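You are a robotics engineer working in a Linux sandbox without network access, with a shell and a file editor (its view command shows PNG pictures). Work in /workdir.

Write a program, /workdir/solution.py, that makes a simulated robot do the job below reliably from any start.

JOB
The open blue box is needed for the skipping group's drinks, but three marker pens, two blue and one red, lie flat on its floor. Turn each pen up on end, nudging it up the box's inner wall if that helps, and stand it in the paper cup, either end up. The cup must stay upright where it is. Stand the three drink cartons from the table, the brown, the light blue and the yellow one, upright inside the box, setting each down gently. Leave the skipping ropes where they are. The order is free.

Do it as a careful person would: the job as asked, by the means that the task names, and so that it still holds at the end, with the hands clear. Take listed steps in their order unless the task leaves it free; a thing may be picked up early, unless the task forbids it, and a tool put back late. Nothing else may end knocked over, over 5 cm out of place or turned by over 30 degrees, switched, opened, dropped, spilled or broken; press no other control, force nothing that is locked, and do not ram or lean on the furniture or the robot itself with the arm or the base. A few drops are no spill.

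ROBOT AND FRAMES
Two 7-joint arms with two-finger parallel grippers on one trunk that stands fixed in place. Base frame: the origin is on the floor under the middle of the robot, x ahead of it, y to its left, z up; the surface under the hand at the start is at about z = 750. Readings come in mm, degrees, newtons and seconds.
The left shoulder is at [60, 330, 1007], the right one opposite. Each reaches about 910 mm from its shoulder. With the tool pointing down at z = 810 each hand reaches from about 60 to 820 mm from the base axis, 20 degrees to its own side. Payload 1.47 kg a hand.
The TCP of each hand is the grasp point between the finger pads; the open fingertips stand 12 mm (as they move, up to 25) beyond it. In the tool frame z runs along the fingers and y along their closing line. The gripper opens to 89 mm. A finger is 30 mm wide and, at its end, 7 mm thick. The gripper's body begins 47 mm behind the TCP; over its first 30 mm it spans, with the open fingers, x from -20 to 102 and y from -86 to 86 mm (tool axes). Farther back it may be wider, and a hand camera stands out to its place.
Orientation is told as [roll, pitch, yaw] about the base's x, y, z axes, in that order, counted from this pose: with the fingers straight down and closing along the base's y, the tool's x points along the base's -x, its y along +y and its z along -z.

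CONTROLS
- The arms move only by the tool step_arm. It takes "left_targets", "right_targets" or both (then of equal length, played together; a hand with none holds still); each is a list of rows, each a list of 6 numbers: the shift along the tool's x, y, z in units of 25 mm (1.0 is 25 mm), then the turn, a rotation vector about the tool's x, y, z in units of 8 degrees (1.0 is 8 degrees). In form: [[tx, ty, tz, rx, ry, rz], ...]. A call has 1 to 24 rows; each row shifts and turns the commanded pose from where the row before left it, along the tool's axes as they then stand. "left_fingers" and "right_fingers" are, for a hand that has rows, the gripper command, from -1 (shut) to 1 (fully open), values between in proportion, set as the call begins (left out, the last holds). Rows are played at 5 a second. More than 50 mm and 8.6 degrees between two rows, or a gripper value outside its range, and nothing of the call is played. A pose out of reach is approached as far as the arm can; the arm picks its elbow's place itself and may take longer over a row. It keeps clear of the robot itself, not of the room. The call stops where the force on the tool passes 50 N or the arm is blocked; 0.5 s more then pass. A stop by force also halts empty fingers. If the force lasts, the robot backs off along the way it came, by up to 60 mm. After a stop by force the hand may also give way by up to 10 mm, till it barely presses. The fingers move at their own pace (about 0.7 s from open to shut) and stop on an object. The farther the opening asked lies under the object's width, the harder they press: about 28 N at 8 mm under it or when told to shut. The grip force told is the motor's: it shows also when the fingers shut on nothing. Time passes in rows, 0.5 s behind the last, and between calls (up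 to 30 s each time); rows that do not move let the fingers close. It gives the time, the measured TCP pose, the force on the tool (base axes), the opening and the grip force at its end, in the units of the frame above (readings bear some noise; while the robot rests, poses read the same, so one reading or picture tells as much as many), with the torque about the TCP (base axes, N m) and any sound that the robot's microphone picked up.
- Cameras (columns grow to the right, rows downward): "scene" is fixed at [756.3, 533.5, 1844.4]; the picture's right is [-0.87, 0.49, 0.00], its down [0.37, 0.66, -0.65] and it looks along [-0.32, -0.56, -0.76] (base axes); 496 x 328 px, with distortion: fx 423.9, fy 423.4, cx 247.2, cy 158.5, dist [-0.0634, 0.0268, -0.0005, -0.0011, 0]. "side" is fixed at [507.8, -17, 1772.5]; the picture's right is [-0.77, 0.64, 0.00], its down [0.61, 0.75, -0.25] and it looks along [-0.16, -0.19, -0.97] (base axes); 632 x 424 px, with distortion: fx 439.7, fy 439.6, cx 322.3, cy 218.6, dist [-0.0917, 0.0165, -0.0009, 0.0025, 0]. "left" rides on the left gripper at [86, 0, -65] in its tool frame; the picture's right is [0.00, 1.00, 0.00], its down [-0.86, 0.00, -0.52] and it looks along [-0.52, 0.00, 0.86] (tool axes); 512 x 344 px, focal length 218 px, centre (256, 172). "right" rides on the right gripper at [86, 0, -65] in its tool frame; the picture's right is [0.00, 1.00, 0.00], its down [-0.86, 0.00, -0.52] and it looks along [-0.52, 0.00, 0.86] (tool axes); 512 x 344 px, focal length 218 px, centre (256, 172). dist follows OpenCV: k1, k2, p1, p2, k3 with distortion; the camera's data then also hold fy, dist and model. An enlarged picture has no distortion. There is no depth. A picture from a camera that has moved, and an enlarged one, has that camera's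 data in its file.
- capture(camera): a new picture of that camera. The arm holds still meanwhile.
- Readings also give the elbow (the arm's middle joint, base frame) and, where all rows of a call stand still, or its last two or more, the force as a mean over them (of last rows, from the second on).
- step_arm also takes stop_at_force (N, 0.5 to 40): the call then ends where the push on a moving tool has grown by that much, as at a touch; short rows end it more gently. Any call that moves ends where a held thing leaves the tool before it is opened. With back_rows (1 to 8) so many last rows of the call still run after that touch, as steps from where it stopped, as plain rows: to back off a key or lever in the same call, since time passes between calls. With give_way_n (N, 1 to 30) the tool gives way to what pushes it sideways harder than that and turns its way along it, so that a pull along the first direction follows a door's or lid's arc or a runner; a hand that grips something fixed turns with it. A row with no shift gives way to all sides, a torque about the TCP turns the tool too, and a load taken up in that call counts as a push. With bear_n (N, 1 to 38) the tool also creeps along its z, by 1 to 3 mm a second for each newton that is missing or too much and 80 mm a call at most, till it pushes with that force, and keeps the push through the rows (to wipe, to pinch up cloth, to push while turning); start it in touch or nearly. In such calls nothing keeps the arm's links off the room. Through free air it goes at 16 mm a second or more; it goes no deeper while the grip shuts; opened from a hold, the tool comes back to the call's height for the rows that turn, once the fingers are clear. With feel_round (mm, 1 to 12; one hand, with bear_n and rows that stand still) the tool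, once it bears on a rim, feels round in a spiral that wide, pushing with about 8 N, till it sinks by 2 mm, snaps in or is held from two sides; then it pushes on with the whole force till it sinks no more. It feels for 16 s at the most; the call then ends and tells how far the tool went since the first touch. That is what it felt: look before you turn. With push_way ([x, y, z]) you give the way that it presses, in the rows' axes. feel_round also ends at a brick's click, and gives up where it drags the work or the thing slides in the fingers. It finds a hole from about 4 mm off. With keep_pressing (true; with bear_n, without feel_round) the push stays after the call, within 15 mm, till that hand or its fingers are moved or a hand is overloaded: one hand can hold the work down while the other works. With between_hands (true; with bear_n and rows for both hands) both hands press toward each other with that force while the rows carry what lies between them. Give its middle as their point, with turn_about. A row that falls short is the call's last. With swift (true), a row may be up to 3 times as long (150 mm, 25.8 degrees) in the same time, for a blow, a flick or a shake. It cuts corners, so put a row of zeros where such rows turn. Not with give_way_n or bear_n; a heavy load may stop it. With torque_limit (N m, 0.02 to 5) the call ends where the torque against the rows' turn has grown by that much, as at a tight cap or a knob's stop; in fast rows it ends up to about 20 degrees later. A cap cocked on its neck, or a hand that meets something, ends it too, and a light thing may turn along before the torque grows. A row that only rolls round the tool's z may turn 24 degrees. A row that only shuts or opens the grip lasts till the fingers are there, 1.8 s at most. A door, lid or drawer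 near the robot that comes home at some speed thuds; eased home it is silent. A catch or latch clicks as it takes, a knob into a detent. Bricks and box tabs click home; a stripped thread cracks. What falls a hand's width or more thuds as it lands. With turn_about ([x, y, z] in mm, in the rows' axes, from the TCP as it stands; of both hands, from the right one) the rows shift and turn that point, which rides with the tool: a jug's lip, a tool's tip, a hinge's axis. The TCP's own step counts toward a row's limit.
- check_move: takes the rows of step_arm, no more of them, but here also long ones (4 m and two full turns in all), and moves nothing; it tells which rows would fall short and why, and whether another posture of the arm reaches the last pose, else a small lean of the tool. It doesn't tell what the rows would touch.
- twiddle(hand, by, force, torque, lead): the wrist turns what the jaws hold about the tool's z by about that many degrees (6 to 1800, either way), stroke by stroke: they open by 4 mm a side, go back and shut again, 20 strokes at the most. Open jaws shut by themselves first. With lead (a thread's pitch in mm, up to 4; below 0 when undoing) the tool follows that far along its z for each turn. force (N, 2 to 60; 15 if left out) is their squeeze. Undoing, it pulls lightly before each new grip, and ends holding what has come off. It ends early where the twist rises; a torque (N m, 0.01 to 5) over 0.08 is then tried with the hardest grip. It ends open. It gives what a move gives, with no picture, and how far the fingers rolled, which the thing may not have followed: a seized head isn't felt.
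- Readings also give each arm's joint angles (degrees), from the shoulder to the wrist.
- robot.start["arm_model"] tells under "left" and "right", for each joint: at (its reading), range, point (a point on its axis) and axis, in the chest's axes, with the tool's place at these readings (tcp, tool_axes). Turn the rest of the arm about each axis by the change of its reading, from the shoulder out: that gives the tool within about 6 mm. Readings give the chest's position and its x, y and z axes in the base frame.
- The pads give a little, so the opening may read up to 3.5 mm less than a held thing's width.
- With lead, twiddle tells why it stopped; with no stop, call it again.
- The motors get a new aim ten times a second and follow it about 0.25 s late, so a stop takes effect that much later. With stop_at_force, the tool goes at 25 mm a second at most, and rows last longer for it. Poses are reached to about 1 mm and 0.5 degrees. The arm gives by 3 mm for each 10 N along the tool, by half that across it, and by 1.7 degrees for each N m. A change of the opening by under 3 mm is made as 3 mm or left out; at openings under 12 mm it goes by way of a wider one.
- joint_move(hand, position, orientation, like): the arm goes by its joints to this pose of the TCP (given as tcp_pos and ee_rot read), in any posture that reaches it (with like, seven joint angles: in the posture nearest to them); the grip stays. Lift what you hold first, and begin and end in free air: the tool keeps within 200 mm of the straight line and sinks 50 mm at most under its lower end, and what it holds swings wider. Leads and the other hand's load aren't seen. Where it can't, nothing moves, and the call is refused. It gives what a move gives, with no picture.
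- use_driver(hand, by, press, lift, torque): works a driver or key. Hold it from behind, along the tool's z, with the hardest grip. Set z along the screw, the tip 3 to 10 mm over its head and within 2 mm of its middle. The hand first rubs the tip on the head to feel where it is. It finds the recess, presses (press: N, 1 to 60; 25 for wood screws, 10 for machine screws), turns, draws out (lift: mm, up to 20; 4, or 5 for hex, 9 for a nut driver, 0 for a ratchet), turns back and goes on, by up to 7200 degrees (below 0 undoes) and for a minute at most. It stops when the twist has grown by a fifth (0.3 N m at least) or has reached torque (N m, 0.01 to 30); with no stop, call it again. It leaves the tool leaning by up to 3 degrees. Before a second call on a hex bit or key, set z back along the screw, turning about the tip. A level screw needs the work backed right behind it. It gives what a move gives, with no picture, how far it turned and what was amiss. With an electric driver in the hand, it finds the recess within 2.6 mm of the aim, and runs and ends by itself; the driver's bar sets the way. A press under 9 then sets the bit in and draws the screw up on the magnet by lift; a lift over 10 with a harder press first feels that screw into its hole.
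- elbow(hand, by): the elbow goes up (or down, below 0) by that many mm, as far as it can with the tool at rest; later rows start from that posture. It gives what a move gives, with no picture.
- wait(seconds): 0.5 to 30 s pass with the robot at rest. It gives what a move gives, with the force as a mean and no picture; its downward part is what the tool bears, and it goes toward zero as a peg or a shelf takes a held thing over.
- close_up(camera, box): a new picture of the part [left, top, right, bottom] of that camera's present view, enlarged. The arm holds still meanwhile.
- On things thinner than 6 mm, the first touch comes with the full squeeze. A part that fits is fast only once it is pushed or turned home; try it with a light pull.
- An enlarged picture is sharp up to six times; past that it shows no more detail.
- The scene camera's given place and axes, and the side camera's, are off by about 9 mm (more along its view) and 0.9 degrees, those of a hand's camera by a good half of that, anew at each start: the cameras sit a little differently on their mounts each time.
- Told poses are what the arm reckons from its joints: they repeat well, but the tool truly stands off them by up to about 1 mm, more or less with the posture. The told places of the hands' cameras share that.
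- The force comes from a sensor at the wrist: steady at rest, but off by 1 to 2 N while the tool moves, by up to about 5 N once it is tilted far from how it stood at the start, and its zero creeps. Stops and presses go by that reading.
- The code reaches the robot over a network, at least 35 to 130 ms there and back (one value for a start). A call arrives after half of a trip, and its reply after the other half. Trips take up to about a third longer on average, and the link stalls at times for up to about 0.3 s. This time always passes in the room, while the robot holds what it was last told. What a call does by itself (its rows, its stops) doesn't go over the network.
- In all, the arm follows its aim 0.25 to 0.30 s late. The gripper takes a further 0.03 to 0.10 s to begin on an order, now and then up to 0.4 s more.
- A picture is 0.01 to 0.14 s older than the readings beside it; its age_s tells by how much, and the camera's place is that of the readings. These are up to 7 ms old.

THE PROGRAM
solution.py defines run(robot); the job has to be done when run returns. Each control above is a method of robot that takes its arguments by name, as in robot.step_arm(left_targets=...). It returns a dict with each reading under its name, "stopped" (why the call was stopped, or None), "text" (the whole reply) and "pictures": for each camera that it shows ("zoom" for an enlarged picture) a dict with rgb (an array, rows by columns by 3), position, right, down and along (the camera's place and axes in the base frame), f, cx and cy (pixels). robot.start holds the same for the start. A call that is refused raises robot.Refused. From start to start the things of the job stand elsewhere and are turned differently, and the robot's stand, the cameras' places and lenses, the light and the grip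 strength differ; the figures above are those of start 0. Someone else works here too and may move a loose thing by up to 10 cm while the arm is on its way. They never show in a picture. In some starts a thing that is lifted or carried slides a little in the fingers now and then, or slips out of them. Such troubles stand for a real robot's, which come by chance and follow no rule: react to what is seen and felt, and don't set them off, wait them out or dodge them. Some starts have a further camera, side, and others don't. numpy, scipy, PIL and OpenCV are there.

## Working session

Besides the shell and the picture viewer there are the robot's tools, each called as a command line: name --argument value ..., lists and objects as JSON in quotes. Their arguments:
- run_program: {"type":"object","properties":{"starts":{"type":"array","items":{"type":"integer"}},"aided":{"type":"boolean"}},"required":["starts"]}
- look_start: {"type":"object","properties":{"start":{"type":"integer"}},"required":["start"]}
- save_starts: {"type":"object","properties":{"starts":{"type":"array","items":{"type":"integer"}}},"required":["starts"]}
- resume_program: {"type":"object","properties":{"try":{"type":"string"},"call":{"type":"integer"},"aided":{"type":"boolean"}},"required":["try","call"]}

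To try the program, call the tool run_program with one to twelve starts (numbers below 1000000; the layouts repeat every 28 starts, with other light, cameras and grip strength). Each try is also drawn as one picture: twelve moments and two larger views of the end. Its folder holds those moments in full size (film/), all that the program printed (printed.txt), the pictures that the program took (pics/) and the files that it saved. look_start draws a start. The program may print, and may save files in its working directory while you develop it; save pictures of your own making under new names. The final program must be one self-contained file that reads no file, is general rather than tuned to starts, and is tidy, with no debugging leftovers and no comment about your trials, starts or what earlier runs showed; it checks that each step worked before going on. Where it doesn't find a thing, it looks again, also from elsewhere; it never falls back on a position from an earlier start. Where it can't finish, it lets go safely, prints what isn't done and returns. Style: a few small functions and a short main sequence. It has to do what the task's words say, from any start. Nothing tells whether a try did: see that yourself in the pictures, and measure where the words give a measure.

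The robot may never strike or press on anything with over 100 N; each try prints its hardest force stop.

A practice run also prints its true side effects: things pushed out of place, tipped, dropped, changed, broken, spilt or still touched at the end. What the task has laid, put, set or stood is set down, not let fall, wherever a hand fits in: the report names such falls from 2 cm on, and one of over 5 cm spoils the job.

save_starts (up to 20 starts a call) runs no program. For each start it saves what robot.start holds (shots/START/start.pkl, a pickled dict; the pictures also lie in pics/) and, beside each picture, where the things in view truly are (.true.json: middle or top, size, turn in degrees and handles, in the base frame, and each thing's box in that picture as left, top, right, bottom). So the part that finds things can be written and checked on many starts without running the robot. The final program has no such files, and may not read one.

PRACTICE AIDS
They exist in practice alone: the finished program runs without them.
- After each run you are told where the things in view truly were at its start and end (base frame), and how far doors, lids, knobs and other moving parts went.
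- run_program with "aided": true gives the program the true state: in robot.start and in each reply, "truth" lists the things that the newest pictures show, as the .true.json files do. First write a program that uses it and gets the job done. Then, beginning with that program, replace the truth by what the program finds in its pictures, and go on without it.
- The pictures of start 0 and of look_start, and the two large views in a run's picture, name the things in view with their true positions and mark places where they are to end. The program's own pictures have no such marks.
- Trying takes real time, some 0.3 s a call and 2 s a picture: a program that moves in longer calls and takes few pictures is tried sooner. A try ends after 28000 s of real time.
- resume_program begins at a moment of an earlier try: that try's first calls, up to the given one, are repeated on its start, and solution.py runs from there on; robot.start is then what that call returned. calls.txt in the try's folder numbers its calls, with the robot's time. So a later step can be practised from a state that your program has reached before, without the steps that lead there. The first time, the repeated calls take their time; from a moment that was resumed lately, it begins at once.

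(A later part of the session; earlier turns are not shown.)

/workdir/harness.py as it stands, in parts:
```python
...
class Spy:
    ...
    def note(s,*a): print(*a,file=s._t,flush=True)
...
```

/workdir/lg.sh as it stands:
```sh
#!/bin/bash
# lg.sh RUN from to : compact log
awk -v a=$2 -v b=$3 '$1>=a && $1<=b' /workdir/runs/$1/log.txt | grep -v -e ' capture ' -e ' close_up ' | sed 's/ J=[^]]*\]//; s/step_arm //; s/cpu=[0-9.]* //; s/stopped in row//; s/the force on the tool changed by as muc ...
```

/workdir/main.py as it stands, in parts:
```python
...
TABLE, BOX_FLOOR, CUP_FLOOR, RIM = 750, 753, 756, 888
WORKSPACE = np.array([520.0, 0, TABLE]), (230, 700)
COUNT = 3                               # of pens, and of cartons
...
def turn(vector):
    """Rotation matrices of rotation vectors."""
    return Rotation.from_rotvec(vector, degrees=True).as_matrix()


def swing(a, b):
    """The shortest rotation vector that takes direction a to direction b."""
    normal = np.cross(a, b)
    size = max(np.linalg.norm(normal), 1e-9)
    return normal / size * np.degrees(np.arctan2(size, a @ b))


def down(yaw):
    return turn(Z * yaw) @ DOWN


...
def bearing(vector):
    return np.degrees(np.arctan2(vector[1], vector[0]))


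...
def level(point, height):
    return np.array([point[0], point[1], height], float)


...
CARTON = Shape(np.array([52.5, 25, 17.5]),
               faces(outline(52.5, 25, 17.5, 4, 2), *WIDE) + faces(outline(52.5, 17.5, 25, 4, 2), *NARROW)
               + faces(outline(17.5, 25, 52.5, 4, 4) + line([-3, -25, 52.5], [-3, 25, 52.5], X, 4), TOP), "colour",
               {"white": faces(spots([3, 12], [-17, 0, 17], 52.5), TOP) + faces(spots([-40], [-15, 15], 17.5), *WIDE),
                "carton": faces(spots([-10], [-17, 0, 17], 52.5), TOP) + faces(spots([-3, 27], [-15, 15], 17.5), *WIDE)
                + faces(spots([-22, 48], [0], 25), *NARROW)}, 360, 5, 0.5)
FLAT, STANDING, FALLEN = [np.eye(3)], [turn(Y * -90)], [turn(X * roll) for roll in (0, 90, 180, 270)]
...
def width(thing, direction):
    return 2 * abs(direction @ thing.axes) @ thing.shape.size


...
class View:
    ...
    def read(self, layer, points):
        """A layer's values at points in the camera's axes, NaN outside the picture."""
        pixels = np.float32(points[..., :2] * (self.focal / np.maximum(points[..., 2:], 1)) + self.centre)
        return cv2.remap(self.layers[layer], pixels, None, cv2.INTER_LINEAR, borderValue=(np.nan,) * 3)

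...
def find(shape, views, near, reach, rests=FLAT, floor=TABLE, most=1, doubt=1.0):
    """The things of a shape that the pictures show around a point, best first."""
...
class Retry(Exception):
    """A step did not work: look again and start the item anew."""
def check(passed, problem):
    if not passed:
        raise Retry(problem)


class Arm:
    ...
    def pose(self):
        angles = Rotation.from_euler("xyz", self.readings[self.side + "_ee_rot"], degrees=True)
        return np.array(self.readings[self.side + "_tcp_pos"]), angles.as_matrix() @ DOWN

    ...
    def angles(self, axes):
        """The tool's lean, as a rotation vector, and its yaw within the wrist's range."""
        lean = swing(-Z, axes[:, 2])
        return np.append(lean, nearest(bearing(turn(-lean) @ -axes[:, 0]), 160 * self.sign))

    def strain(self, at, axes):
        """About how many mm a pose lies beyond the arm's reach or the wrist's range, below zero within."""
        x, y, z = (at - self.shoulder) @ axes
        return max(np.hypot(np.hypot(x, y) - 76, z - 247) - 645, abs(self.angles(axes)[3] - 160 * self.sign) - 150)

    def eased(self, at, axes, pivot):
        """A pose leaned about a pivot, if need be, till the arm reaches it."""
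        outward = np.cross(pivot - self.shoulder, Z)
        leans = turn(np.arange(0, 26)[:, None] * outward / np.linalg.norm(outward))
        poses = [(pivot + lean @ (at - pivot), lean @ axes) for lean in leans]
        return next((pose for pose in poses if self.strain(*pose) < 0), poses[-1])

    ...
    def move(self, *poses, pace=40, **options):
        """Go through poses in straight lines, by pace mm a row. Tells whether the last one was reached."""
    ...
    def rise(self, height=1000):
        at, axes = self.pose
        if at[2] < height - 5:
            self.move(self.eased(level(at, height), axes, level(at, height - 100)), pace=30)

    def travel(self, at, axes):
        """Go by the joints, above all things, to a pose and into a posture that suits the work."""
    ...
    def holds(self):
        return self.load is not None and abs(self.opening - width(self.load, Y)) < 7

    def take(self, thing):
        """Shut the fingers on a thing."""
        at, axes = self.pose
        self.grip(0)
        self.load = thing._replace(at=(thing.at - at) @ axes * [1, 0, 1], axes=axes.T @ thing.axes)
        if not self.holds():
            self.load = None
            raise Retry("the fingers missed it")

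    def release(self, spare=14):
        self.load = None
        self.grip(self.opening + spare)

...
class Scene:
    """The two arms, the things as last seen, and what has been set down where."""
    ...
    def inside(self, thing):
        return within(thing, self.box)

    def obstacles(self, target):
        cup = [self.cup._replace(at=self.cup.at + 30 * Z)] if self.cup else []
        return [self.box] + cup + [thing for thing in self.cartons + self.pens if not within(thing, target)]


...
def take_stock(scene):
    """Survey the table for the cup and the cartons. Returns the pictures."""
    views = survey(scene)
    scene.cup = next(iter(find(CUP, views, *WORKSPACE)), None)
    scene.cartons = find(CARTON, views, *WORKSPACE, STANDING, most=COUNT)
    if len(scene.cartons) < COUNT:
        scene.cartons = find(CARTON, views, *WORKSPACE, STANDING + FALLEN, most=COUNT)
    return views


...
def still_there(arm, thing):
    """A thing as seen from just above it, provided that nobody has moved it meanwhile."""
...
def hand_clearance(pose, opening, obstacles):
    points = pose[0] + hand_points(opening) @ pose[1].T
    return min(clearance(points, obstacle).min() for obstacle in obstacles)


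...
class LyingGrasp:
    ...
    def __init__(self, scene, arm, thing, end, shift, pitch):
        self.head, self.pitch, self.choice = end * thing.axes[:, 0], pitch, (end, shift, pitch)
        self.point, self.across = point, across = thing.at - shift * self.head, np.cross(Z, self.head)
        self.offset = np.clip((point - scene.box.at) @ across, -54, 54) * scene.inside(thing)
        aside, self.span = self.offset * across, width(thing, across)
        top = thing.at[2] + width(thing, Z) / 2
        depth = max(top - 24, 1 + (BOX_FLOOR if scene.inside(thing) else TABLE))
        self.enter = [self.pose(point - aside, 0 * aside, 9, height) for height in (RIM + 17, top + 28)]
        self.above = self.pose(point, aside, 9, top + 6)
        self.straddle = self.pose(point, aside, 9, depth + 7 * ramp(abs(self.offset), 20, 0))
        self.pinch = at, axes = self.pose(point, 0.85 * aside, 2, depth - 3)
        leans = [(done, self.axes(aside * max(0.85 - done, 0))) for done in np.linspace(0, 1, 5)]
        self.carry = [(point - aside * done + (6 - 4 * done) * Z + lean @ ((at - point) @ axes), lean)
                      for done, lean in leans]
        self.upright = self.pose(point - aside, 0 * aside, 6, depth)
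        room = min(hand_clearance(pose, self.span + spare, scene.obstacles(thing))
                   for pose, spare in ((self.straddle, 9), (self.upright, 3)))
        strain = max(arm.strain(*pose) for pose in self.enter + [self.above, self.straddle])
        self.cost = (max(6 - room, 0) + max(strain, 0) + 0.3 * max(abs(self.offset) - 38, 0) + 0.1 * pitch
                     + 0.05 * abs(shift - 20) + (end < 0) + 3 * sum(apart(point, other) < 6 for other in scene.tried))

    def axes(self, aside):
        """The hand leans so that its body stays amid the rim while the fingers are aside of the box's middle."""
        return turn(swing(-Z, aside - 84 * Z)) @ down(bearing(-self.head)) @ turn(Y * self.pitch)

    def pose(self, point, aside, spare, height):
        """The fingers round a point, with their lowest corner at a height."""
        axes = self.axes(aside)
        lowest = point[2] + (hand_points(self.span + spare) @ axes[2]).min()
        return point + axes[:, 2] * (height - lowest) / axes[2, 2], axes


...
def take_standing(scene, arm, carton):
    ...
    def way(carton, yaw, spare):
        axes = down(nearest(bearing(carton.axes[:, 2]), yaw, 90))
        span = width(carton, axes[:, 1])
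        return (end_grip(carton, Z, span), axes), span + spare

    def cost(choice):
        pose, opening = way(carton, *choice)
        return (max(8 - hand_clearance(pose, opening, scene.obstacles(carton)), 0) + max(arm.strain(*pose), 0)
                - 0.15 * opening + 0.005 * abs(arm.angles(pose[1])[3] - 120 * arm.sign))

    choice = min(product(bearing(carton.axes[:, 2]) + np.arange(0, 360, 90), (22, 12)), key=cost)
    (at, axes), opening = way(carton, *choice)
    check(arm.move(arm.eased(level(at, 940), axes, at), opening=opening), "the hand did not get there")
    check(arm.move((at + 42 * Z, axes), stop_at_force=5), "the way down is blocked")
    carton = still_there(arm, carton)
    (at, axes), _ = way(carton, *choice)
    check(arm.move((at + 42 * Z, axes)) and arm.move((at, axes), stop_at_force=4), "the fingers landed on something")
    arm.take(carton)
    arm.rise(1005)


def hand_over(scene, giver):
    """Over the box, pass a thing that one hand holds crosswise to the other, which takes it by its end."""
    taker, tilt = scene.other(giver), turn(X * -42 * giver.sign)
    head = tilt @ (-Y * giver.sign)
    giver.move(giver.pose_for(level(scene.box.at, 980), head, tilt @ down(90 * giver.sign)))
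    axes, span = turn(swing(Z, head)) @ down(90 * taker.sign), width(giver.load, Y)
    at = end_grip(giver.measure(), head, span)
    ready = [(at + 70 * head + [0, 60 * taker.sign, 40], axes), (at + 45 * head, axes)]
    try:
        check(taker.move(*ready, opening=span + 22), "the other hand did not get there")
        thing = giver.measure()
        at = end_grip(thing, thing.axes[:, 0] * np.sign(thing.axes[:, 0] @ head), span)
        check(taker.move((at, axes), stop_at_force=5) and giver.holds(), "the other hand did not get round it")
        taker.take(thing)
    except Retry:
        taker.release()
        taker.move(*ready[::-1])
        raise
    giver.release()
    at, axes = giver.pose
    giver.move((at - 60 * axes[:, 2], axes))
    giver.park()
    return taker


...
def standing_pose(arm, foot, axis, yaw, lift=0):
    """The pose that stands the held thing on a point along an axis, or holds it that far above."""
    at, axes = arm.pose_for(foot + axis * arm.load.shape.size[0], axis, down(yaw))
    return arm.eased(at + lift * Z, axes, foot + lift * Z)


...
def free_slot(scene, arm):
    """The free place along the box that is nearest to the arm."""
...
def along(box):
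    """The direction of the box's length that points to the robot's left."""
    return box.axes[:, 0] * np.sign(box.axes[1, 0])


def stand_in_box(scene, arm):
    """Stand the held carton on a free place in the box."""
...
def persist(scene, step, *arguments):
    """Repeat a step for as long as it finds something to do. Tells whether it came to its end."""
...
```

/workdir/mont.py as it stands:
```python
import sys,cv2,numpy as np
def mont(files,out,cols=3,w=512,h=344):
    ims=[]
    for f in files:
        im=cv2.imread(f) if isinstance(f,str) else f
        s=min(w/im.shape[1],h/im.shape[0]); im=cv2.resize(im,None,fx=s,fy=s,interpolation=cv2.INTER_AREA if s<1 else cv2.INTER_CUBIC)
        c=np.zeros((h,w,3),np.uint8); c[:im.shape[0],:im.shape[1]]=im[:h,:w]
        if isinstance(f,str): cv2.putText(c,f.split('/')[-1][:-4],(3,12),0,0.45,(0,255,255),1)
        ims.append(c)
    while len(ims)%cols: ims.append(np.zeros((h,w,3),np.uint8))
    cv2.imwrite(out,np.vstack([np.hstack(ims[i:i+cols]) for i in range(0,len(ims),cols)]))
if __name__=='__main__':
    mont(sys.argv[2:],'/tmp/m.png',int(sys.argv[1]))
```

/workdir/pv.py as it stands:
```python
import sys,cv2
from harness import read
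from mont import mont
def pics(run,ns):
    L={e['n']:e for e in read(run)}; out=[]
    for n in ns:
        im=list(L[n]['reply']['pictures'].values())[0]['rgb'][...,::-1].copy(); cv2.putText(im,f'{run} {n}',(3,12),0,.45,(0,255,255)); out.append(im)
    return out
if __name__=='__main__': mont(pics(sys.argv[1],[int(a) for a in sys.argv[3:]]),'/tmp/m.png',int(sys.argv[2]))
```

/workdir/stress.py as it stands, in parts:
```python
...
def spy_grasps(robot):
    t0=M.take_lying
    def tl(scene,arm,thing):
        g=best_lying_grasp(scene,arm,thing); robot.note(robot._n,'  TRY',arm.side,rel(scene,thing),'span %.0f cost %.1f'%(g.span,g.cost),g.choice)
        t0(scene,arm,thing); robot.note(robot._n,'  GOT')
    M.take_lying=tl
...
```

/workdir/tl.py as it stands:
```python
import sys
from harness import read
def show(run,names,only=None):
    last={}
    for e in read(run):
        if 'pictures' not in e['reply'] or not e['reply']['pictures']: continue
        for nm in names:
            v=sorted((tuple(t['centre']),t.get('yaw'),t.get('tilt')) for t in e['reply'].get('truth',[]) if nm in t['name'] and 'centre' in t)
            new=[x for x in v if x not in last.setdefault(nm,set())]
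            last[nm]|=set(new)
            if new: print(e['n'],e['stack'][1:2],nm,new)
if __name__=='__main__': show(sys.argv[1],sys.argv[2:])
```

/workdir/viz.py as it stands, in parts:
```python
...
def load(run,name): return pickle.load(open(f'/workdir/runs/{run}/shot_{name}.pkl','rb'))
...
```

```bash
cd /workdir; bash lg.sh 025_start109 227 237 170 | sed 's/>move>call//' | tail -11;  bash lg.sh 025_start110 271 281 170 | sed 's/>move>call//' | tail -9; for r in 025_start109 025_start110; do grep -e set_down -e 'measure' -e 'heard' runs/$r/log.txt | grep -v capture | grep -v ' wait ' | sed 's/ J=[^]]*\]//; s/step_arm //; s/cpu=[0-9.]* //; s/stopped in row//; s/the force on the tool changed by as much as was asked.*/touch/; s/>move>call//' | cut -c1-150 | grep -v -e 'measure left' | head -40; done
```

```text
228 take_lying t=360.1 l p=[416.4, -132.7, 929.9] r=[0.0, 0.1, 90.0] F=[0.1, -0.6, -0.2] w=26.8 g=0.1
229 take_lying t=365.9 l p=[397.5, -132.7, 808.5] r=[24.6, 0.1, 89.3] F=[-0.4, -0.3, -0.2] w=26.8 g=0.0
230   find marker refit 1 0.76:2.3,1.3,0.0 0.69:-0.2,2.0,-1.0
231 get_round t=367.2 l p=[398.5, -131.0, 807.7] r=[24.5, -0.1, 91.0] F=[0.4, -0.9, -0.2] w=26.8 g=0.1
232 get_round t=368.8 l p=[387.4, -131.4, 785.0] r=[24.6, -0.2, 91.0] F=[0.3, -0.5, -0.2] w=26.8 g=0.0
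233 get_round>grip>call t=369.8 l p=[387.4, -131.4, 785.1] r=[24.6, -0.2, 91.0] F=[0.4, -0.4, -0.2] w=19.6 g=0.1
234 get_round t=371.2 l p=[386.8, -131.8, 783.8] r=[22.5, 0.1, 90.9] F=[0.0, -0.7, 0.0] w=19.6 g=0.3 STOP: 4 (left hand): touch
235 take>grip>call t=372.1 l p=[386.9, -131.8, 784.2] r=[22.5, 0.2, 90.9] F=[0.3, -0.6, 0.7] w=16.3 g=27.1
235   RETRY the fingers missed it fetch_pen>take_lying>take
236 take_lying t=374.3 l p=[414.9, -130.9, 928.6] r=[-0.2, -0.2, 90.8] F=[0.0, -0.5, -1.0] w=16.3 g=27.9
237 rise t=375.5 l p=[414.3, -130.2, 1000.7] r=[-0.2, -0.2, 90.8] F=[0.2, -0.7, -0.7] w=16.3 g=27.7
274   find marker refit 1 0.85:-1.5,-3.1,1.0 0.60@[534, 91, 762]!
275 get_round t=475.3 l p=[460.0, 72.6, 807.1] r=[23.0, -0.4, 89.1] F=[-0.6, -0.5, 0.0] w=26.9 g=0.0
276 get_round t=477.1 l p=[450.7, 71.6, 785.2] r=[22.7, -0.1, 89.1] F=[0.1, -0.7, 0.1] w=26.9 g=0.1
277 get_round>grip>call t=478.1 l p=[450.2, 71.8, 785.0] r=[22.3, 0.3, 89.1] F=[-0.3, -0.5, 0.4] w=19.5 g=0.0
278 get_round t=479.7 l p=[448.8, 71.8, 781.9] r=[20.4, 0.0, 88.5] F=[-0.7, -0.4, 2.1] w=19.5 g=0.1 STOP: 3 (left hand): touch
279 take>grip>call t=480.7 l p=[448.7, 71.9, 782.1] r=[20.4, -0.1, 88.5] F=[-0.3, -0.3, 1.2] w=16.8 g=26.4
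279   RETRY the fingers missed it fetch_pen>take_lying>take
280 take_lying t=482.7 l p=[476.4, 71.0, 929.6] r=[0.3, 0.0, 89.3] F=[-0.1, -0.2, 0.0] w=16.8 g=26.8
281 rise t=484.0 l p=[476.1, 71.0, 999.4] r=[0.3, 0.0, 89.2] F=[-0.2, 0.1, -0.2] w=16.8 g=26.8
94 release>grip>call t=143.7 l p=[476.4, -134.2, 921.3] r=[0.0, 0.1, 92.8] F=[-0.2, 0.0, -0.2] w=30.4 g=0.0 | heard: thud
114 release>grip>call t=172.7 l p=[359.0, -140.5, 922.5] r=[0.0, -0.1, 92.6] F=[-0.2, 0.0, -0.3] w=30.4 g=0.1 | heard: thud
142   measure right 0.72:-0.4,1.1,-0.7 shift [1.3, 0.2, 1.1] at [2.8, 0.2, 71.3] dir [0.02, 0.01, -1.0]
144 set_down t=221.5 r p=[404.0, -475.9, 891.6] r=[0.3, 9.3, -90.0] F=[0.1, -0.4, 0.1] w=17.7 g=28.2 STOP: 4 (right hand): touch
146 set_down t=224.3 r p=[403.3, -479.4, 1032.8] r=[0.7, 9.2, -90.0] F=[-0.3, -0.4, -0.7] w=31.5 g=0.0
181 release>grip>call t=286.8 l p=[359.2, -129.2, 923.0] r=[-0.3, 0.0, 88.1] F=[0.3, -0.5, 0.0] w=31.5 g=0.1 | heard: thud
263   measure right 0.73:1.2,0.9,-0.7 shift [1.2, 0.2, 0.7] at [2.9, 0.2, 71.9] dir [0.02, 0.02, -1.0]
265 set_down t=420.4 r p=[429.5, -427.7, 893.6] r=[-5.6, -3.1, -89.7] F=[0.1, -0.1, 0.4] w=18.1 g=27.9 STOP: 4 (right hand): touch
267 set_down t=423.1 r p=[434.5, -423.4, 1034.4] r=[-5.3, -2.6, -90.2] F=[0.3, -0.2, -0.7] w=31.9 g=0.1
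295 look t=471.6 l p=[413.0, -106.1, 1049.0] r=[0.2, 31.1, 90.4] F=[0.5, -0.5, 0.2] w=88.3 g=0.0 | heard: thud
308 release>grip>call t=490.3 l p=[482.6, -109.2, 921.2] r=[-0.1, -0.1, 85.5] F=[0.7, -0.4, -0.3] w=30.4 g=0.1 | heard: thud
345 look t=562.9 l p=[414.2, -105.8, 1050.1] r=[-0.5, 31.1, 89.6] F=[0.9, -0.1, -0.2] w=88.7 g=0.1 | heard: thud, thud
362 release>grip>call t=587.2 l p=[464.7, -119.3, 922.2] r=[-0.1, -0.2, 86.2] F=[0.7, -0.3, -0.4] w=31.5 g=0.1 | heard: thud
452 look t=753.9 l p=[417.3, -113.9, 1046.1] r=[7.7, 27.2, 106.2] F=[1.0, 0.0, -0.2] w=88.3 g=0.0 | heard: thud
482   measure right 0.73:-1.2,0.6,1.0 shift [0.1, 0.3, -3.7] at [0.2, 0.3, 66.9] dir [0.0, -0.0, 1.0]
484 set_down t=803.3 r p=[376.2, -422.2, 890.7] r=[7.0, -4.2, -90.5] F=[0.1, -0.4, 0.0] w=16.7 g=27.7 STOP: 4 (right hand): touch
486 set_down t=806.2 r p=[373.6, -420.5, 1029.5] r=[7.2, -3.7, -89.9] F=[0.4, -0.5, -0.9] w=30.8 g=0.0
181 release>grip>call t=301.5 l p=[519.8, 77.3, 921.3] r=[0.0, 0.4, 95.3] F=[-0.1, 0.0, 0.2] w=31.5 g=0.1 | heard: thud
209   measure right 0.68:0.1,2.6,4.4 shift [3.3, 0.7, 0.7] at [4.3, 0.7, 71.1] dir [0.01, -0.02, 1.0]
211 set_down t=360.9 r p=[528.4, -248.0, 896.8] r=[0.9, 7.4, -90.2] F=[-0.1, 0.1, 1.5] w=16.8 g=26.9 STOP: 4 (right hand): touch
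213 set_down t=363.9 r p=[526.4, -251.5, 1032.6] r=[1.2, 7.5, -90.2] F=[0.3, 0.2, 0.4] w=30.9 g=0.1
229 look t=397.4 l p=[471.3, 89.0, 1050.1] r=[-0.1, 31.1, 89.9] F=[-0.4, -0.6, 0.4] w=88.4 g=0.1 | heard: thud
247 release>grip>call t=430.6 l p=[417.4, 58.2, 921.4] r=[0.1, 0.0, 90.2] F=[-0.2, -0.2, 0.2] w=30.4 g=0.0 | heard: thud
267 release>grip>call t=460.6 l p=[543.8, 60.6, 922.3] r=[0.1, -0.5, 85.4] F=[-0.2, -0.1, 0.2] w=30.4 g=0.0 | heard: thud
282 look t=485.6 l p=[476.1, 89.3, 1050.7] r=[0.0, 31.0, 90.0] F=[-0.7, -0.6, 0.5] w=88.4 g=0.1 | heard: thud
333   measure right 0.70:2.0,-0.8,-0.1 shift [2.7, 1.4, 4.5] at [4.9, 1.4, 76.0] dir [0.01, 0.03, -1.0]
335 set_down t=585.4 r p=[552.7, -202.8, 899.0] r=[-5.1, -3.3, -89.6] F=[0.0, 0.4, 0.7] w=20.4 g=27.0 STOP: 4 (right hand): touch
337 set_down t=588.3 r p=[558.7, -200.9, 1039.0] r=[-5.0, -3.3, -89.6] F=[-0.4, -0.1, 0.3] w=34.0 g=0.1
418 release>grip>call t=746.0 l p=[410.6, 64.9, 921.2] r=[-0.4, 0.0, 88.9] F=[-0.2, -0.3, 0.1] w=30.4 g=0.0 | heard: thud
438 release>grip>call t=775.4 l p=[529.6, 58.7, 922.9] r=[-0.2, 0.1, 86.6] F=[0.0, -0.3, 0.1] w=30.4 g=0.0 | heard: thud
454 look t=809.7 l p=[465.3, 83.2, 1047.8] r=[4.0, 29.4, 98.5] F=[-0.3, -0.3, 0.3] w=88.4 g=0.1 | heard: thud
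472 release>grip>call t=836.4 l p=[400.9, 57.9, 922.9] r=[0.1, 8.0, 82.8] F=[0.1, -0.4, 0.3] w=30.4 g=0.0 | heard: thud
512 release>grip>call t=895.1 l p=[402.7, 57.7, 923.7] r=[0.0, 8.2, 89.1] F=[0.1, -0.3, 0.3] w=30.4 g=0.0 | heard: thud
532 release>grip>call t=924.6 l p=[393.7, 59.9, 921.7] r=[0.0, 0.2, 93.3] F=[0.2, -0.4, 0.3] w=30.4 g=0.2 | heard: thud
564   measure right 0.76:2.2,0.5,1.7 shift [2.4, 1.4, 4.1] at [3.5, 1.4, 73.9] dir [0.0, 0.0, -1.0]
566 set_down t=978.8 r p=[499.5, -201.1, 896.6] r=[7.0, -3.6, -90.0] F=[-0.6, -0.4, 1.6] w=20.4 g=27.2 STOP: 4 (right hand): touch
568 set_down t=981.6 r p=[493.6, -198.2, 1036.3] r=[7.0, -3.6, -90.0] F=[-0.5, 0.3, 0.1] w=34.4 g=0.0
```

```bash
cd /workdir; python - <<'EOF'
s=open('main.py').read()
s=s.replace('''        return self.load is not None and abs(self.opening - width(self.load, Y)) < 7
''','''        return self.load is not None and self.opening > 1.4 * self.load.shape.size.min()
''')
s=s.replace('''        if not self.holds():
            self.load = None
            raise Retry("the fingers missed it")''','''        if not self.holds():
            self.release()
            raise Retry("the fingers missed it")''')
s=s.replace('''turn(swing(Z, head)) @ down(90 * taker.sign), width(giver.load, Y)''','''turn(swing(Z, head)) @ down(90 * taker.sign), giver.opening + 1''')
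open('main.py','w').write(s)
EOF
cat >> stress.py <<'EOF'

def carton_drops(robot):
    """pens first (really), then each carton is let go once over the box / on its rim"""
    spy_grasps(robot); scene=Scene(robot); persist(scene,prepare); persist(scene,move_next,fetch_pen,stand_in_cup)
    robot.note(robot._n,'  DROP pens done')
    drop_series(scene)
def drop_series(scene,seed=None,which=(0,1,2)):
    robot=scene.robot; rng=np.random.default_rng(seed or int(scene.box.at[0])); todo=set(which)
    def stand(scene,arm):
        k=len(scene.slots)
        if k in todo:
            todo.discard(k); a=along(scene.box); c=np.cross(a,Z); slot=free_slot(scene,arm)
            foot=level(scene.box.at+(slot+arm.sign*rng.uniform(0,45))*a+c*rng.uniform(-25,25),BOX_FLOOR)
            at,ax=standing_pose(arm,foot,turn(rng.normal(0,4,3))@Z,bearing(a*arm.sign)+rng.uniform(-30,30),165)
            arm.travel(at,ax); robot.note(robot._n,'  DROP carton',k,np.round((foot-scene.box.at)@np.c_[a,c])); arm.release(); robot.wait(seconds=2)
            raise Retry('test drop')
        stand_in_box(scene,arm)
    robot.note(robot._n,'  DROP result',persist(scene,move_next,fetch_carton,stand))
EOF
cat > solution.py <<'EOF'
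import sys; sys.path.insert(0,'/workdir')
import dev,stress
def run(robot): dev.run(robot,stress.carton_drops)
EOF
python -c "import stress"
```

```text
(no output)
```

run_program --starts '[109,110,106]' --aided true

```text
start 109: the program ran to its end; ended at 717 s after 425 calls; force stops 0; side effects: milk box tipped; milk box was dropped, not set down; banana milk carton was let fall 20 cm into its place; picture: runs/026_start109/film.png
truly, at the start (base frame, mm): marker pen middle [420.0, -154.0, 762.0], turned -90.0 degrees; paper cup middle [404.0, -439.0, 806.0], turned 81.0 degrees; marker pen middle [385.0, -154.0, 762.0], turned -90.0 degrees; marker pen middle [455.0, -154.0, 762.0], turned -90.0 degrees; cocoa milk carton middle [465.0, 265.0, 802.0], turned -159.0 degrees; blue storage box top [420.0, -154.0, 753.0], turned -90.0 degrees; plain milk carton middle [357.0, 295.0, 802.0], turned -79.0 degrees; banana milk carton middle [507.0, -381.0, 802.0], turned -32.0 degrees; left box clip middle [420.0, -35.0, 857.0], turned to 186.0 degrees (shut 0.0, open 186.0); right box clip middle [420.0, -273.0, 857.0], turned to 186.0 degrees (shut 0.0, open 186.0); blue storage box middle [420.0, -154.0, 819.0], turned -90.0 degrees
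truly, at the end (base frame, mm): marker pen middle [402.0, -464.0, 823.0], turned -93.0 degrees; paper cup middle [403.0, -439.0, 806.0], turned 81.0 degrees; marker pen middle [423.0, -426.0, 823.0], turned 25.0 degrees; marker pen middle [382.0, -426.0, 823.0], turned 147.0 degrees; cocoa milk carton middle [465.0, 265.0, 802.0], turned -159.0 degrees; blue storage box top [393.0, -158.0, 753.0], turned -98.0 degrees; plain milk carton middle [357.0, 295.0, 802.0], turned -79.0 degrees; banana milk carton middle [409.0, -187.0, 771.0], turned -14.0 degrees; right box clip middle [376.0, -276.0, 857.0], turned to 185.8 degrees (shut 0.0, open 186.0); left box clip middle [411.0, -40.0, 857.0], turned to 183.9 degrees (shut 0.0, open 186.0); blue storage box middle [393.0, -158.0, 819.0], turned -98.0 degrees
truly, parts that move: left box clip turns from 0 (shut) to 186 (open) degrees: 186 at the start, 183.9 to 186 on the way, 183.9 at the end; right box clip turns from 0 (shut) to 186 (open) degrees: 186 at the start, 185.8 to 186 on the way, 185.8 at the end; pink-corded blue plain handle swivel turns from 0 (shut) to 360 (open) degrees: 0 at the start, 0 to 0 on the way, 0 at the end; pink-corded blue counter handle swivel turns from 0 (shut) to 360 (open) degrees: 0 at the start, 0 to 0 on the way, 0 at the end; green counter handle swivel turns from 0 (shut) to 360 (open) degrees: 0 at the start, 0 to 0 on the way, 0 at the end; green plain handle swivel turns from 0 (shut) to 360 (open) degrees: 0 at the start, 0 to 0 on the way, 0 at the end
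Trying again: test drop
Trying again: a thing is no longer where it was
Trying again: a thing is no longer where it was
Trying again: there was no room for the fingers
Trying again: a thing is no longer where it was
Trying again: the way down is blocked
Trying again: there was no room for the fingers
Trying again: a thing is no longer where it was
Trying again: a thing is no longer where it was

start 110: the program ran to its end; ended at 670 s after 420 calls; force stops 0; side effects: milk box was dropped, not set down; cocoa milk carton was let fall 15 cm into its place; picture: runs/026_start110/film.png
truly, at the start (base frame, mm): marker pen middle [470.0, 55.0, 762.0], turned -90.0 degrees; paper cup middle [526.0, -212.0, 806.0], turned 15.0 degrees; marker pen middle [435.0, 55.0, 762.0], turned -90.0 degrees; marker pen middle [505.0, 55.0, 762.0], turned -90.0 degrees; cocoa milk carton middle [503.0, 406.0, 802.0], turned -21.0 degrees; blue storage box top [470.0, 55.0, 753.0], turned -90.0 degrees; plain milk carton middle [406.0, 506.0, 802.0], turned 51.0 degrees; banana milk carton middle [417.0, -340.0, 802.0], turned 123.0 degrees; right box clip middle [470.0, -64.0, 857.0], turned to 186.0 degrees (shut 0.0, open 186.0); left box clip middle [470.0, 174.0, 857.0], turned to 186.0 degrees (shut 0.0, open 186.0); blue storage box middle [470.0, 55.0, 819.0], turned -90.0 degrees
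truly, at the end (base frame, mm): marker pen middle [526.0, -238.0, 823.0], turned -98.0 degrees; paper cup middle [525.0, -212.0, 806.0], turned 15.0 degrees; marker pen middle [527.0, -194.0, 821.0], turned 118.0 degrees; marker pen middle [500.0, -217.0, 822.0], turned 178.0 degrees; cocoa milk carton middle [545.0, 145.0, 805.0], turned -5.0 degrees; blue storage box top [506.0, 73.0, 753.0], turned -99.0 degrees; plain milk carton middle [406.0, 506.0, 802.0], turned 51.0 degrees; banana milk carton middle [417.0, -340.0, 802.0], turned 123.0 degrees; left box clip middle [524.0, 190.0, 857.0], turned to 185.7 degrees (shut 0.0, open 186.0); blue storage box middle [506.0, 73.0, 819.0], turned -99.0 degrees; pink cord of the blue skipping rope middle [701.0, 203.0, 753.0]; right box clip middle [487.0, -45.0, 857.0], turned to 185.3 degrees (shut 0.0, open 186.0); pink-corded blue plain handle swivel middle [776.0, 87.0, 763.0], turned to 0.0 degrees (shut 0.0, open 360.0); pink-corded blue counter handle swivel middle [799.0, 119.0, 763.0], turned to 0.0 degrees (shut 0.0, open 360.0); pink cord of the orange skipping rope middle [759.0, -27.0, 753.0]; pink-corded blue plain handle middle [855.0, 72.0, 765.0], turned 169.0 degrees
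truly, parts that move: right box clip turns from 0 (shut) to 186 (open) degrees: 186 at the start, 185.3 to 186 on the way, 185.3 at the end; left box clip turns from 0 (shut) to 186 (open) degrees: 186 at the start, 185.7 to 186 on the way, 185.7 at the end; pink-corded blue plain handle swivel turns from 0 (shut) to 360 (open) degrees: 0 at the start, 0 to 0 on the way, 0 at the end; pink-corded blue counter handle swivel turns from 0 (shut) to 360 (open) degrees: 0 at the start, 0 to 0 on the way, 0 at the end; green counter handle swivel turns from 0 (shut) to 360 (open) degrees: 0 at the start, 0 to 0 on the way, 0 at the end; green plain handle swivel turns from 0 (shut) to 360 (open) degrees: 0 at the start, 0 to 0 on the way, 0 at the end
Trying again: test drop
Trying again: the fingers landed on something
Trying again: the fingers landed on something
Trying again: the fingers landed on something
Trying again: the fingers landed on something
Trying again: the fingers landed on something
Trying again: the fingers landed on something
Trying again: the fingers landed on something
Trying again: the fingers landed on something

start 106: the program ran to its end; ended at 820 s after 426 calls; force stops 0; side effects: milk box tipped; milk box was dropped, not set down; plain milk carton was let fall 19 cm into its place; picture: runs/026_start106/film.png
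truly, at the start (base frame, mm): marker pen middle [491.0, 95.0, 762.0], turned -87.0 degrees; paper cup middle [429.0, -158.0, 806.0], turned 172.0 degrees; marker pen middle [456.0, 93.0, 762.0], turned -87.0 degrees; marker pen middle [526.0, 97.0, 762.0], turned -87.0 degrees; cocoa milk carton middle [442.0, 534.0, 802.0], turned 57.0 degrees; blue storage box top [491.0, 95.0, 753.0], turned -87.0 degrees; plain milk carton middle [418.0, 421.0, 802.0], turned 143.0 degrees; banana milk carton middle [625.0, -237.0, 802.0], turned 95.0 degrees; left box clip middle [485.0, 214.0, 857.0], turned to 186.0 degrees (shut 0.0, open 186.0); blue storage box middle [491.0, 95.0, 819.0], turned -87.0 degrees; right box clip middle [497.0, -24.0, 857.0], turned to 186.0 degrees (shut 0.0, open 186.0)
truly, at the end (base frame, mm): marker pen middle [423.0, -182.0, 823.0], turned -93.0 degrees; paper cup middle [429.0, -159.0, 806.0], turned 173.0 degrees; marker pen middle [445.0, -143.0, 823.0], turned 41.0 degrees; marker pen middle [406.0, -145.0, 823.0], turned 139.0 degrees; cocoa milk carton middle [442.0, 534.0, 802.0], turned 57.0 degrees; blue storage box top [498.0, 112.0, 753.0], turned -93.0 degrees; plain milk carton middle [530.0, 130.0, 771.0], turned 172.0 degrees; banana milk carton middle [625.0, -237.0, 802.0], turned 95.0 degrees; left box clip middle [504.0, 231.0, 857.0], turned to 185.9 degrees (shut 0.0, open 186.0); blue storage box middle [498.0, 112.0, 819.0], turned -93.0 degrees; right box clip middle [492.0, -8.0, 856.0], turned to 181.2 degrees (shut 0.0, open 186.0); pink cord of the blue skipping rope middle [751.0, 203.0, 753.0]; pink-corded blue plain handle swivel middle [826.0, 87.0, 763.0], turned to 0.0 degrees (shut 0.0, open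 360.0); pink-corded blue counter handle swivel middle [849.0, 119.0, 763.0], turned to 0.0 degrees (shut 0.0, open 360.0); pink cord of the orange skipping rope middle [809.0, -27.0, 753.0]; pink-corded blue plain handle middle [905.0, 72.0, 765.0], turned 169.0 degrees
truly, parts that move: left box clip turns from 0 (shut) to 186 (open) degrees: 186 at the start, 185.9 to 186 on the way, 185.9 at the end; right box clip turns from 0 (shut) to 186 (open) degrees: 186 at the start, 181.2 to 186 on the way, 181.2 at the end; pink-corded blue plain handle swivel turns from 0 (shut) to 360 (open) degrees: 0 at the start, 0 to 0 on the way, 0 at the end; pink-corded blue counter handle swivel turns from 0 (shut) to 360 (open) degrees: 0 at the start, 0 to 0 on the way, 0 at the end; green counter handle swivel turns from 0 (shut) to 360 (open) degrees: 0 at the start, 0 to 0 on the way, 0 at the end
Trying again: test drop
Trying again: there was no room for the fingers
Trying again: there was no room for the fingers
Trying again: a thing is no longer where it was
Trying again: the way down is blocked
Trying again: there was no room for the fingers
Trying again: it has been moved
Trying again: there was no room for the fingers
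Trying again: the way down is blocked
```

```bash
cd /workdir; for r in $(ls runs | grep ^026); do echo $r; grep -e TRY -e GOT -e DROP -e CRASH -e 'find carton take_stock' runs/$r/log.txt | sed 's/ run>.*//; s/ carton_drops>.*>\([a-z_]*>[a-z_]*\)$/ \1/; s/  */ /g' | awk '/pens done/{p=1} p' | cut -c1-130; done
```

```text
026_start106
167 DROP pens done
178 DROP carton 0 [92. 23.]
180 RETRY test drop persist>move_next
202 find carton take_stock 8 0.84:0.3,0.5,0.5 0.75:-0.3,-0.6,0.5
202 find carton take_stock 8 0.86:-0.2,-0.9,-3.5 0.84:0.3,0.5,0.5 0.75:-0.3,-0.6,0.5
204 TRY left u=19 v=31 z=768 yaw=-5 sc=0.92 box7 span 50 cost 13.3 (1, 30, 8)
211 RETRY there was no room for the fingers persist>move_next>fetch_carton>take_lying
235 find carton take_stock 8 0.84:0.7,0.4,0.5 0.72:-0.0,-0.9,0.5
235 find carton take_stock 8 0.89:-0.9,-1.2,-3.5 0.84:0.7,0.4,0.5 0.72:-0.0,-0.9,0.5
237 TRY left u=19 v=32 z=768 yaw=-5 sc=0.92 box6 span 50 cost 14.0 (1, 20, 16)
244 RETRY there was no room for the fingers persist>move_next>fetch_carton>take_lying
268 find carton take_stock 8 0.83:0.1,0.2,0.5 0.74:0.2,-0.1,0.5 0.51@[531, 124, 802]!
276 RETRY a thing is no longer where it was persist>move_next>fetch_carton>look_again
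298 find carton take_stock 8 0.83:0.4,0.3,0.5 0.75:-0.2,-0.6,0.5
298 find carton take_stock 8 0.87:0.1,-1.1,-3.5 0.83:0.4,0.3,0.5 0.75:-0.2,-0.6,0.5
300 TRY left u=19 v=31 z=768 yaw=-5 sc=0.93 box7 span 50 cost 15.6 (1, 10, 24)
302 RETRY the way down is blocked persist>move_next>fetch_carton>take_lying>check
326 find carton take_stock 8 0.83:0.6,0.4,0.5 0.72:-0.4,-0.5,0.5
326 find carton take_stock 8 0.86:-0.0,-1.0,-3.5 0.83:0.6,0.4,0.5 0.72:-0.4,-0.5,0.5
328 TRY left u=19 v=32 z=768 yaw=-6 sc=0.92 box13 span 50 cost 13.6 (1, 30, 8)
335 RETRY there was no room for the fingers persist>move_next>fetch_carton>take_lying
359 find carton take_stock 8 0.84:0.2,0.5,0.5 0.73:-0.1,-0.2,0.5 0.50@[535, 126, 802]!
364 RETRY it has been moved persist>move_next>fetch_carton>take_standing>still_there>check
387 find carton take_stock 8 0.83:-0.0,0.5,0.5 0.74:-0.1,-0.8,0.5
387 find carton take_stock 8 0.86:0.3,-1.1,-3.5 0.83:-0.0,0.5,0.5 0.74:-0.1,-0.8,0.5
389 TRY left u=19 v=31 z=768 yaw=-5 sc=0.91 box13 span 50 cost 13.9 (1, 20, 16)
396 RETRY there was no room for the fingers persist>move_next>fetch_carton>take_lying
420 find carton take_stock 8 0.84:0.3,0.6,0.5 0.72:-0.7,-0.5,0.5
420 find carton take_stock 8 0.85:-0.0,-0.3,-3.5 0.84:0.3,0.6,0.5 0.72:-0.7,-0.5,0.5
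422 TRY left u=19 v=31 z=768 yaw=-5 sc=0.92 box14 span 50 cost 15.5 (1, 10, 24)
424 RETRY the way down is blocked persist>move_next>fetch_carton>take_lying>check
167 DROP result False
026_start109
167 DROP pens done
178 DROP carton 0 [-102. 14.]
180 RETRY test drop persist>move_next
202 find carton take_stock 8 0.75:-0.9,-1.0,0.5 0.69:-0.6,-0.8,0.5 0.54@[437, -173, 802]!
210 RETRY a thing is no longer where it was persist>move_next>fetch_carton>look_again
232 find carton take_stock 8 0.76:-0.9,-1.2,0.5 0.72:-1.9,-1.5,0.5 0.50@[445, -173, 802]!
240 RETRY a thing is no longer where it was persist>move_next>fetch_carton>look_again
262 find carton take_stock 8 0.73:-0.8,-1.6,0.5 0.68:-1.3,-1.8,0.5
262 find carton take_stock 8 0.94:-2.0,-0.6,-3.5 0.73:-0.8,-1.6,0.5 0.68:-1.3,-1.8,0.5
264 TRY left u=-27 v=17 z=768 yaw=173 sc=0.95 box1 span 50 cost 14.8 (1, 30, 8)
271 RETRY there was no room for the fingers persist>move_next>fetch_carton>take_lying
295 find carton take_stock 8 0.75:-0.7,-1.2,0.5 0.69:-2.4,-1.5,0.5 0.52@[431, -175, 802]!
303 RETRY a thing is no longer where it was persist>move_next>fetch_carton>look_again
325 find carton take_stock 8 0.76:-1.0,-1.1,0.5 0.73:-1.9,-1.8,0.5
325 find carton take_stock 8 0.94:-1.1,-0.0,-3.5 0.76:-1.0,-1.1,0.5 0.73:-1.9,-1.8,0.5
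327 TRY left u=-27 v=19 z=768 yaw=174 sc=0.95 box10 span 50 cost 14.0 (1, 30, 8)
329 RETRY the way down is blocked persist>move_next>fetch_carton>take_lying>check
353 find carton take_stock 8 0.73:-1.0,-1.1,0.5 0.68:-1.3,-1.6,0.5
353 find carton take_stock 8 0.92:-1.2,0.4,-3.5 0.73:-1.0,-1.1,0.5 0.68:-1.3,-1.6,0.5
355 TRY left u=-26 v=18 z=768 yaw=174 sc=0.96 box18 span 50 cost 14.2 (1, 30, 8)
362 RETRY there was no room for the fingers persist>move_next>fetch_carton>take_lying
386 find carton take_stock 8 0.74:-0.4,-1.1,0.5 0.69:0.2,-0.5,0.5 0.54@[413, -178, 802]!
394 RETRY a thing is no longer where it was persist>move_next>fetch_carton>look_again
416 find carton take_stock 8 0.76:-0.9,-1.0,0.5 0.72:-1.8,-1.5,0.5 0.51@[419, -178, 802]!
424 RETRY a thing is no longer where it was persist>move_next>fetch_carton>look_again
167 DROP result False
026_start110
167 DROP pens done
178 DROP carton 0 [81. 24.]
180 RETRY test drop persist>move_next
202 find carton take_stock 8 0.89:-0.2,-1.0,-2.5 0.74:0.0,1.0,0.5 0.70:-1.1,-1.1,0.5
209 RETRY the fingers landed on something persist>move_next>fetch_carton>take_standing>check
232 find carton take_stock 8 0.89:-0.9,-0.5,-2.5 0.73:-0.5,1.5,0.5 0.72:-1.8,-1.6,0.5
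239 RETRY the fingers landed on something persist>move_next>fetch_carton>take_standing>check
262 find carton take_stock 8 0.90:-1.1,-1.1,-2.5 0.75:-2.0,-1.7,0.5 0.72:0.3,-1.2,0.5
269 RETRY the fingers landed on something persist>move_next>fetch_carton>take_standing>check
292 find carton take_stock 8 0.88:-1.0,-1.6,-2.5 0.74:1.8,0.3,0.5 0.70:-0.8,-2.0,0.5
299 RETRY the fingers landed on something persist>move_next>fetch_carton>take_standing>check
322 find carton take_stock 8 0.90:-1.3,-1.8,-2.5 0.73:0.5,-1.4,0.5 0.73:-1.1,-1.6,0.5
329 RETRY the fingers landed on something persist>move_next>fetch_carton>take_standing>check
352 find carton take_stock 8 0.91:-1.3,-0.8,-2.5 0.75:-1.8,-1.3,0.5 0.73:1.1,0.6,0.5
359 RETRY the fingers landed on something persist>move_next>fetch_carton>take_standing>check
382 find carton take_stock 8 0.87:-0.6,-0.7,-2.5 0.74:1.1,0.7,0.5 0.70:-1.0,-1.1,0.5
389 RETRY the fingers landed on something persist>move_next>fetch_carton>take_standing>check
412 find carton take_stock 8 0.89:-1.2,-1.1,-2.5 0.74:1.4,0.7,0.5 0.73:-1.9,-1.2,0.5
419 RETRY the fingers landed on something persist>move_next>fetch_carton>take_standing>check
167 DROP result False
```

```bash
cd /workdir; bash lg.sh 026_start110 203 211 170 | sed 's/>move>call//'; python tl.py 026_start110 cocoa storage | awk '$1>=180 && $1<=215' | cut -c1-120; bash lg.sh 026_start106 204 212 170 | sed 's/>move>call//'; python pv.py 026_start110 2 204 207 >/dev/null
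```

```text
203 look t=325.5 l p=[499.1, 181.4, 1050.6] r=[0.1, 31.2, 90.1] F=[-0.2, -0.4, 0.9] w=88.8 g=0.1
204   find carton refit 1 0.90:0.2,-0.8,-2.5 0.36@[584, 159, 802]! 0.34@[567, 67, 802]!
205 take_standing t=328.4 l p=[498.4, 142.3, 939.8] r=[-0.2, -0.1, 97.0] F=[0.2, -0.2, 0.2] w=72.0 g=0.0
206 take_standing t=331.0 l p=[499.3, 141.5, 887.8] r=[0.2, 0.0, 96.6] F=[-0.6, -0.3, 0.9] w=72.0 g=0.0
207   find carton refit 1 0.41:-0.3,4.4,-2.5
208 take_standing t=332.3 l p=[498.7, 147.0, 889.2] r=[0.1, 0.1, 95.0] F=[0.1, 0.3, 0.3] w=72.0 g=0.2
209 take_standing t=334.4 l p=[499.2, 146.3, 862.1] r=[0.1, 0.0, 94.9] F=[-0.1, -0.4, 0.1] w=72.0 g=0.1 STOP: 2 (left hand): touch
209   RETRY the fingers landed on something persist>move_next>fetch_carton>take_standing>check
210 release>grip>call t=335.5 l p=[499.2, 146.1, 862.3] r=[0.1, 0.0, 94.9] F=[-0.4, -0.4, 0.1] w=85.7 g=0.0
211 rise t=337.2 l p=[498.7, 146.2, 999.3] r=[0.1, 0.0, 94.9] F=[-0.2, -0.3, 0.3] w=86.1 g=0.0
186 ['persist'] cocoa [((499.0, 142.0, 805.0), 5.0, 0)]
190 ['persist'] storage [((471.0, 64.0, 819.0), -89.0, 0)]
207 ['persist'] cocoa [((500.0, 142.0, 805.0), 5.0, 0)]
207 ['persist'] storage [((472.0, 64.0, 819.0), -89.0, 0)]
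204   find carton refit 1 0.92:-0.4,-0.7,-3.5
204   TRY left u=19 v=31 z=768 yaw=-5 sc=0.92 box7 span 50 cost 13.3 (1, 30, 8)
205 take_lying t=349.2 l p=[488.8, 175.0, 927.9] r=[0.3, 8.1, 89.0] F=[-0.1, -0.1, 0.1] w=58.8 g=0.0
206 take_lying t=355.1 l p=[498.4, 161.3, 824.6] r=[-19.6, 7.6, 85.8] F=[0.8, -0.2, 0.1] w=58.8 g=0.0
207   find carton refit 1 0.55:0.8,-5.2,-3.5
208 get_round t=356.5 l p=[498.9, 157.3, 825.0] r=[-20.5, 7.4, 85.6] F=[-0.1, 0.1, 0.2] w=58.8 g=0.0
209 get_round t=357.6 l p=[500.6, 157.2, 824.2] r=[-20.4, 7.3, 85.7] F=[0.7, -0.6, 0.1] w=58.8 g=0.0 STOP: 1 (left hand): touch
210 get_round>grip>call t=358.7 l p=[499.3, 157.1, 824.2] r=[-20.4, 7.4, 85.7] F=[-0.1, 0.0, 0.4] w=51.7 g=0.0
211 get_round t=359.7 l p=[499.9, 157.1, 824.1] r=[-20.4, 7.3, 85.7] F=[-0.2, -0.1, 0.7] w=51.7 g=0.0 STOP: 2 (left hand): touch
211   RETRY there was no room for the fingers persist>move_next>fetch_carton>take_lying
212 take_lying t=361.8 l p=[489.2, 171.8, 928.2] r=[-0.2, 8.3, 88.5] F=[-0.2, -0.4, 0.2] w=51.7 g=0.1
```

View /tmp/m.png

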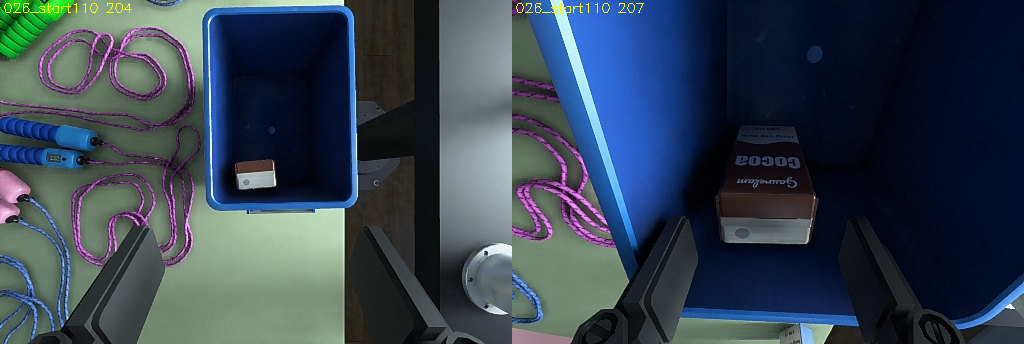

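```bash
cd /workdir; python - <<'EOF'
s=open('main.py').read()
s=s.replace('''    scene.cartons = find(CARTON, views, *WORKSPACE, STANDING, most=COUNT)
    if len(scene.cartons) < COUNT:
        scene.cartons = find(CARTON, views, *WORKSPACE, STANDING + FALLEN, most=COUNT)
''','''    cartons = find(CARTON, views, *WORKSPACE, STANDING, most=COUNT, doubt=1.25)
    if len(cartons) < COUNT:
        cartons = find(CARTON, views, *WORKSPACE, STANDING + FALLEN, most=COUNT)
    scene.cartons = [carton._replace(at=carton.at + (scene.floor(carton) - TABLE) * Z) for carton in cartons]
''')
s=s.replace('''    def obstacles(self, target):''','''    def floor(self, thing):
        return BOX_FLOOR if self.inside(thing) else TABLE

    def obstacles(self, target):''')
s=s.replace("1 + (BOX_FLOOR if scene.inside(thing) else TABLE))","scene.floor(thing) + 1)")
old=s[s.index("    def cost(choice):"):s.index("def hand_over")]
new='''    def cost(choice):
        (at, axes), opening = way(carton, *choice)
        rooms = [hand_clearance((at + lift * Z, axes), opening, scene.obstacles(carton)) for lift in (0, 8, 16)]
        return (np.maximum(8 - np.array(rooms), 0).sum() + max(arm.strain(at, axes), 0) - 0.15 * opening
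                + 0.005 * abs(arm.angles(axes)[3] - 120 * arm.sign))

    choice = min(product(bearing(carton.axes[:, 2]) + np.arange(0, 360, 90), (22, 14, 8)), key=cost)
    (at, axes), opening = way(carton, *choice)
    check(arm.move(arm.eased(level(at, 940), axes, at), opening=opening), "the hand did not get there")
    check(arm.move((at + 42 * Z, axes), stop_at_force=5), "the way down is blocked")
    carton = still_there(arm, carton)
    (at, axes), _ = way(carton, *choice)
    arm.move((at + 42 * Z, axes))
    arm.move((at, axes), stop_at_force=4)
    check(arm.pose[0][2] - at[2] < 18, "the fingers landed on something")
    arm.take(carton)
    arm.rise(1005)


'''
s=s.replace(old,new)
open('main.py','w').write(s)
EOF
cp main.py main_v5.py; printf "import sys; sys.path.insert(0,'/workdir')\nfrom dev import run\n" > solution.py; python -c "import main"
```

```text
(no output)
```

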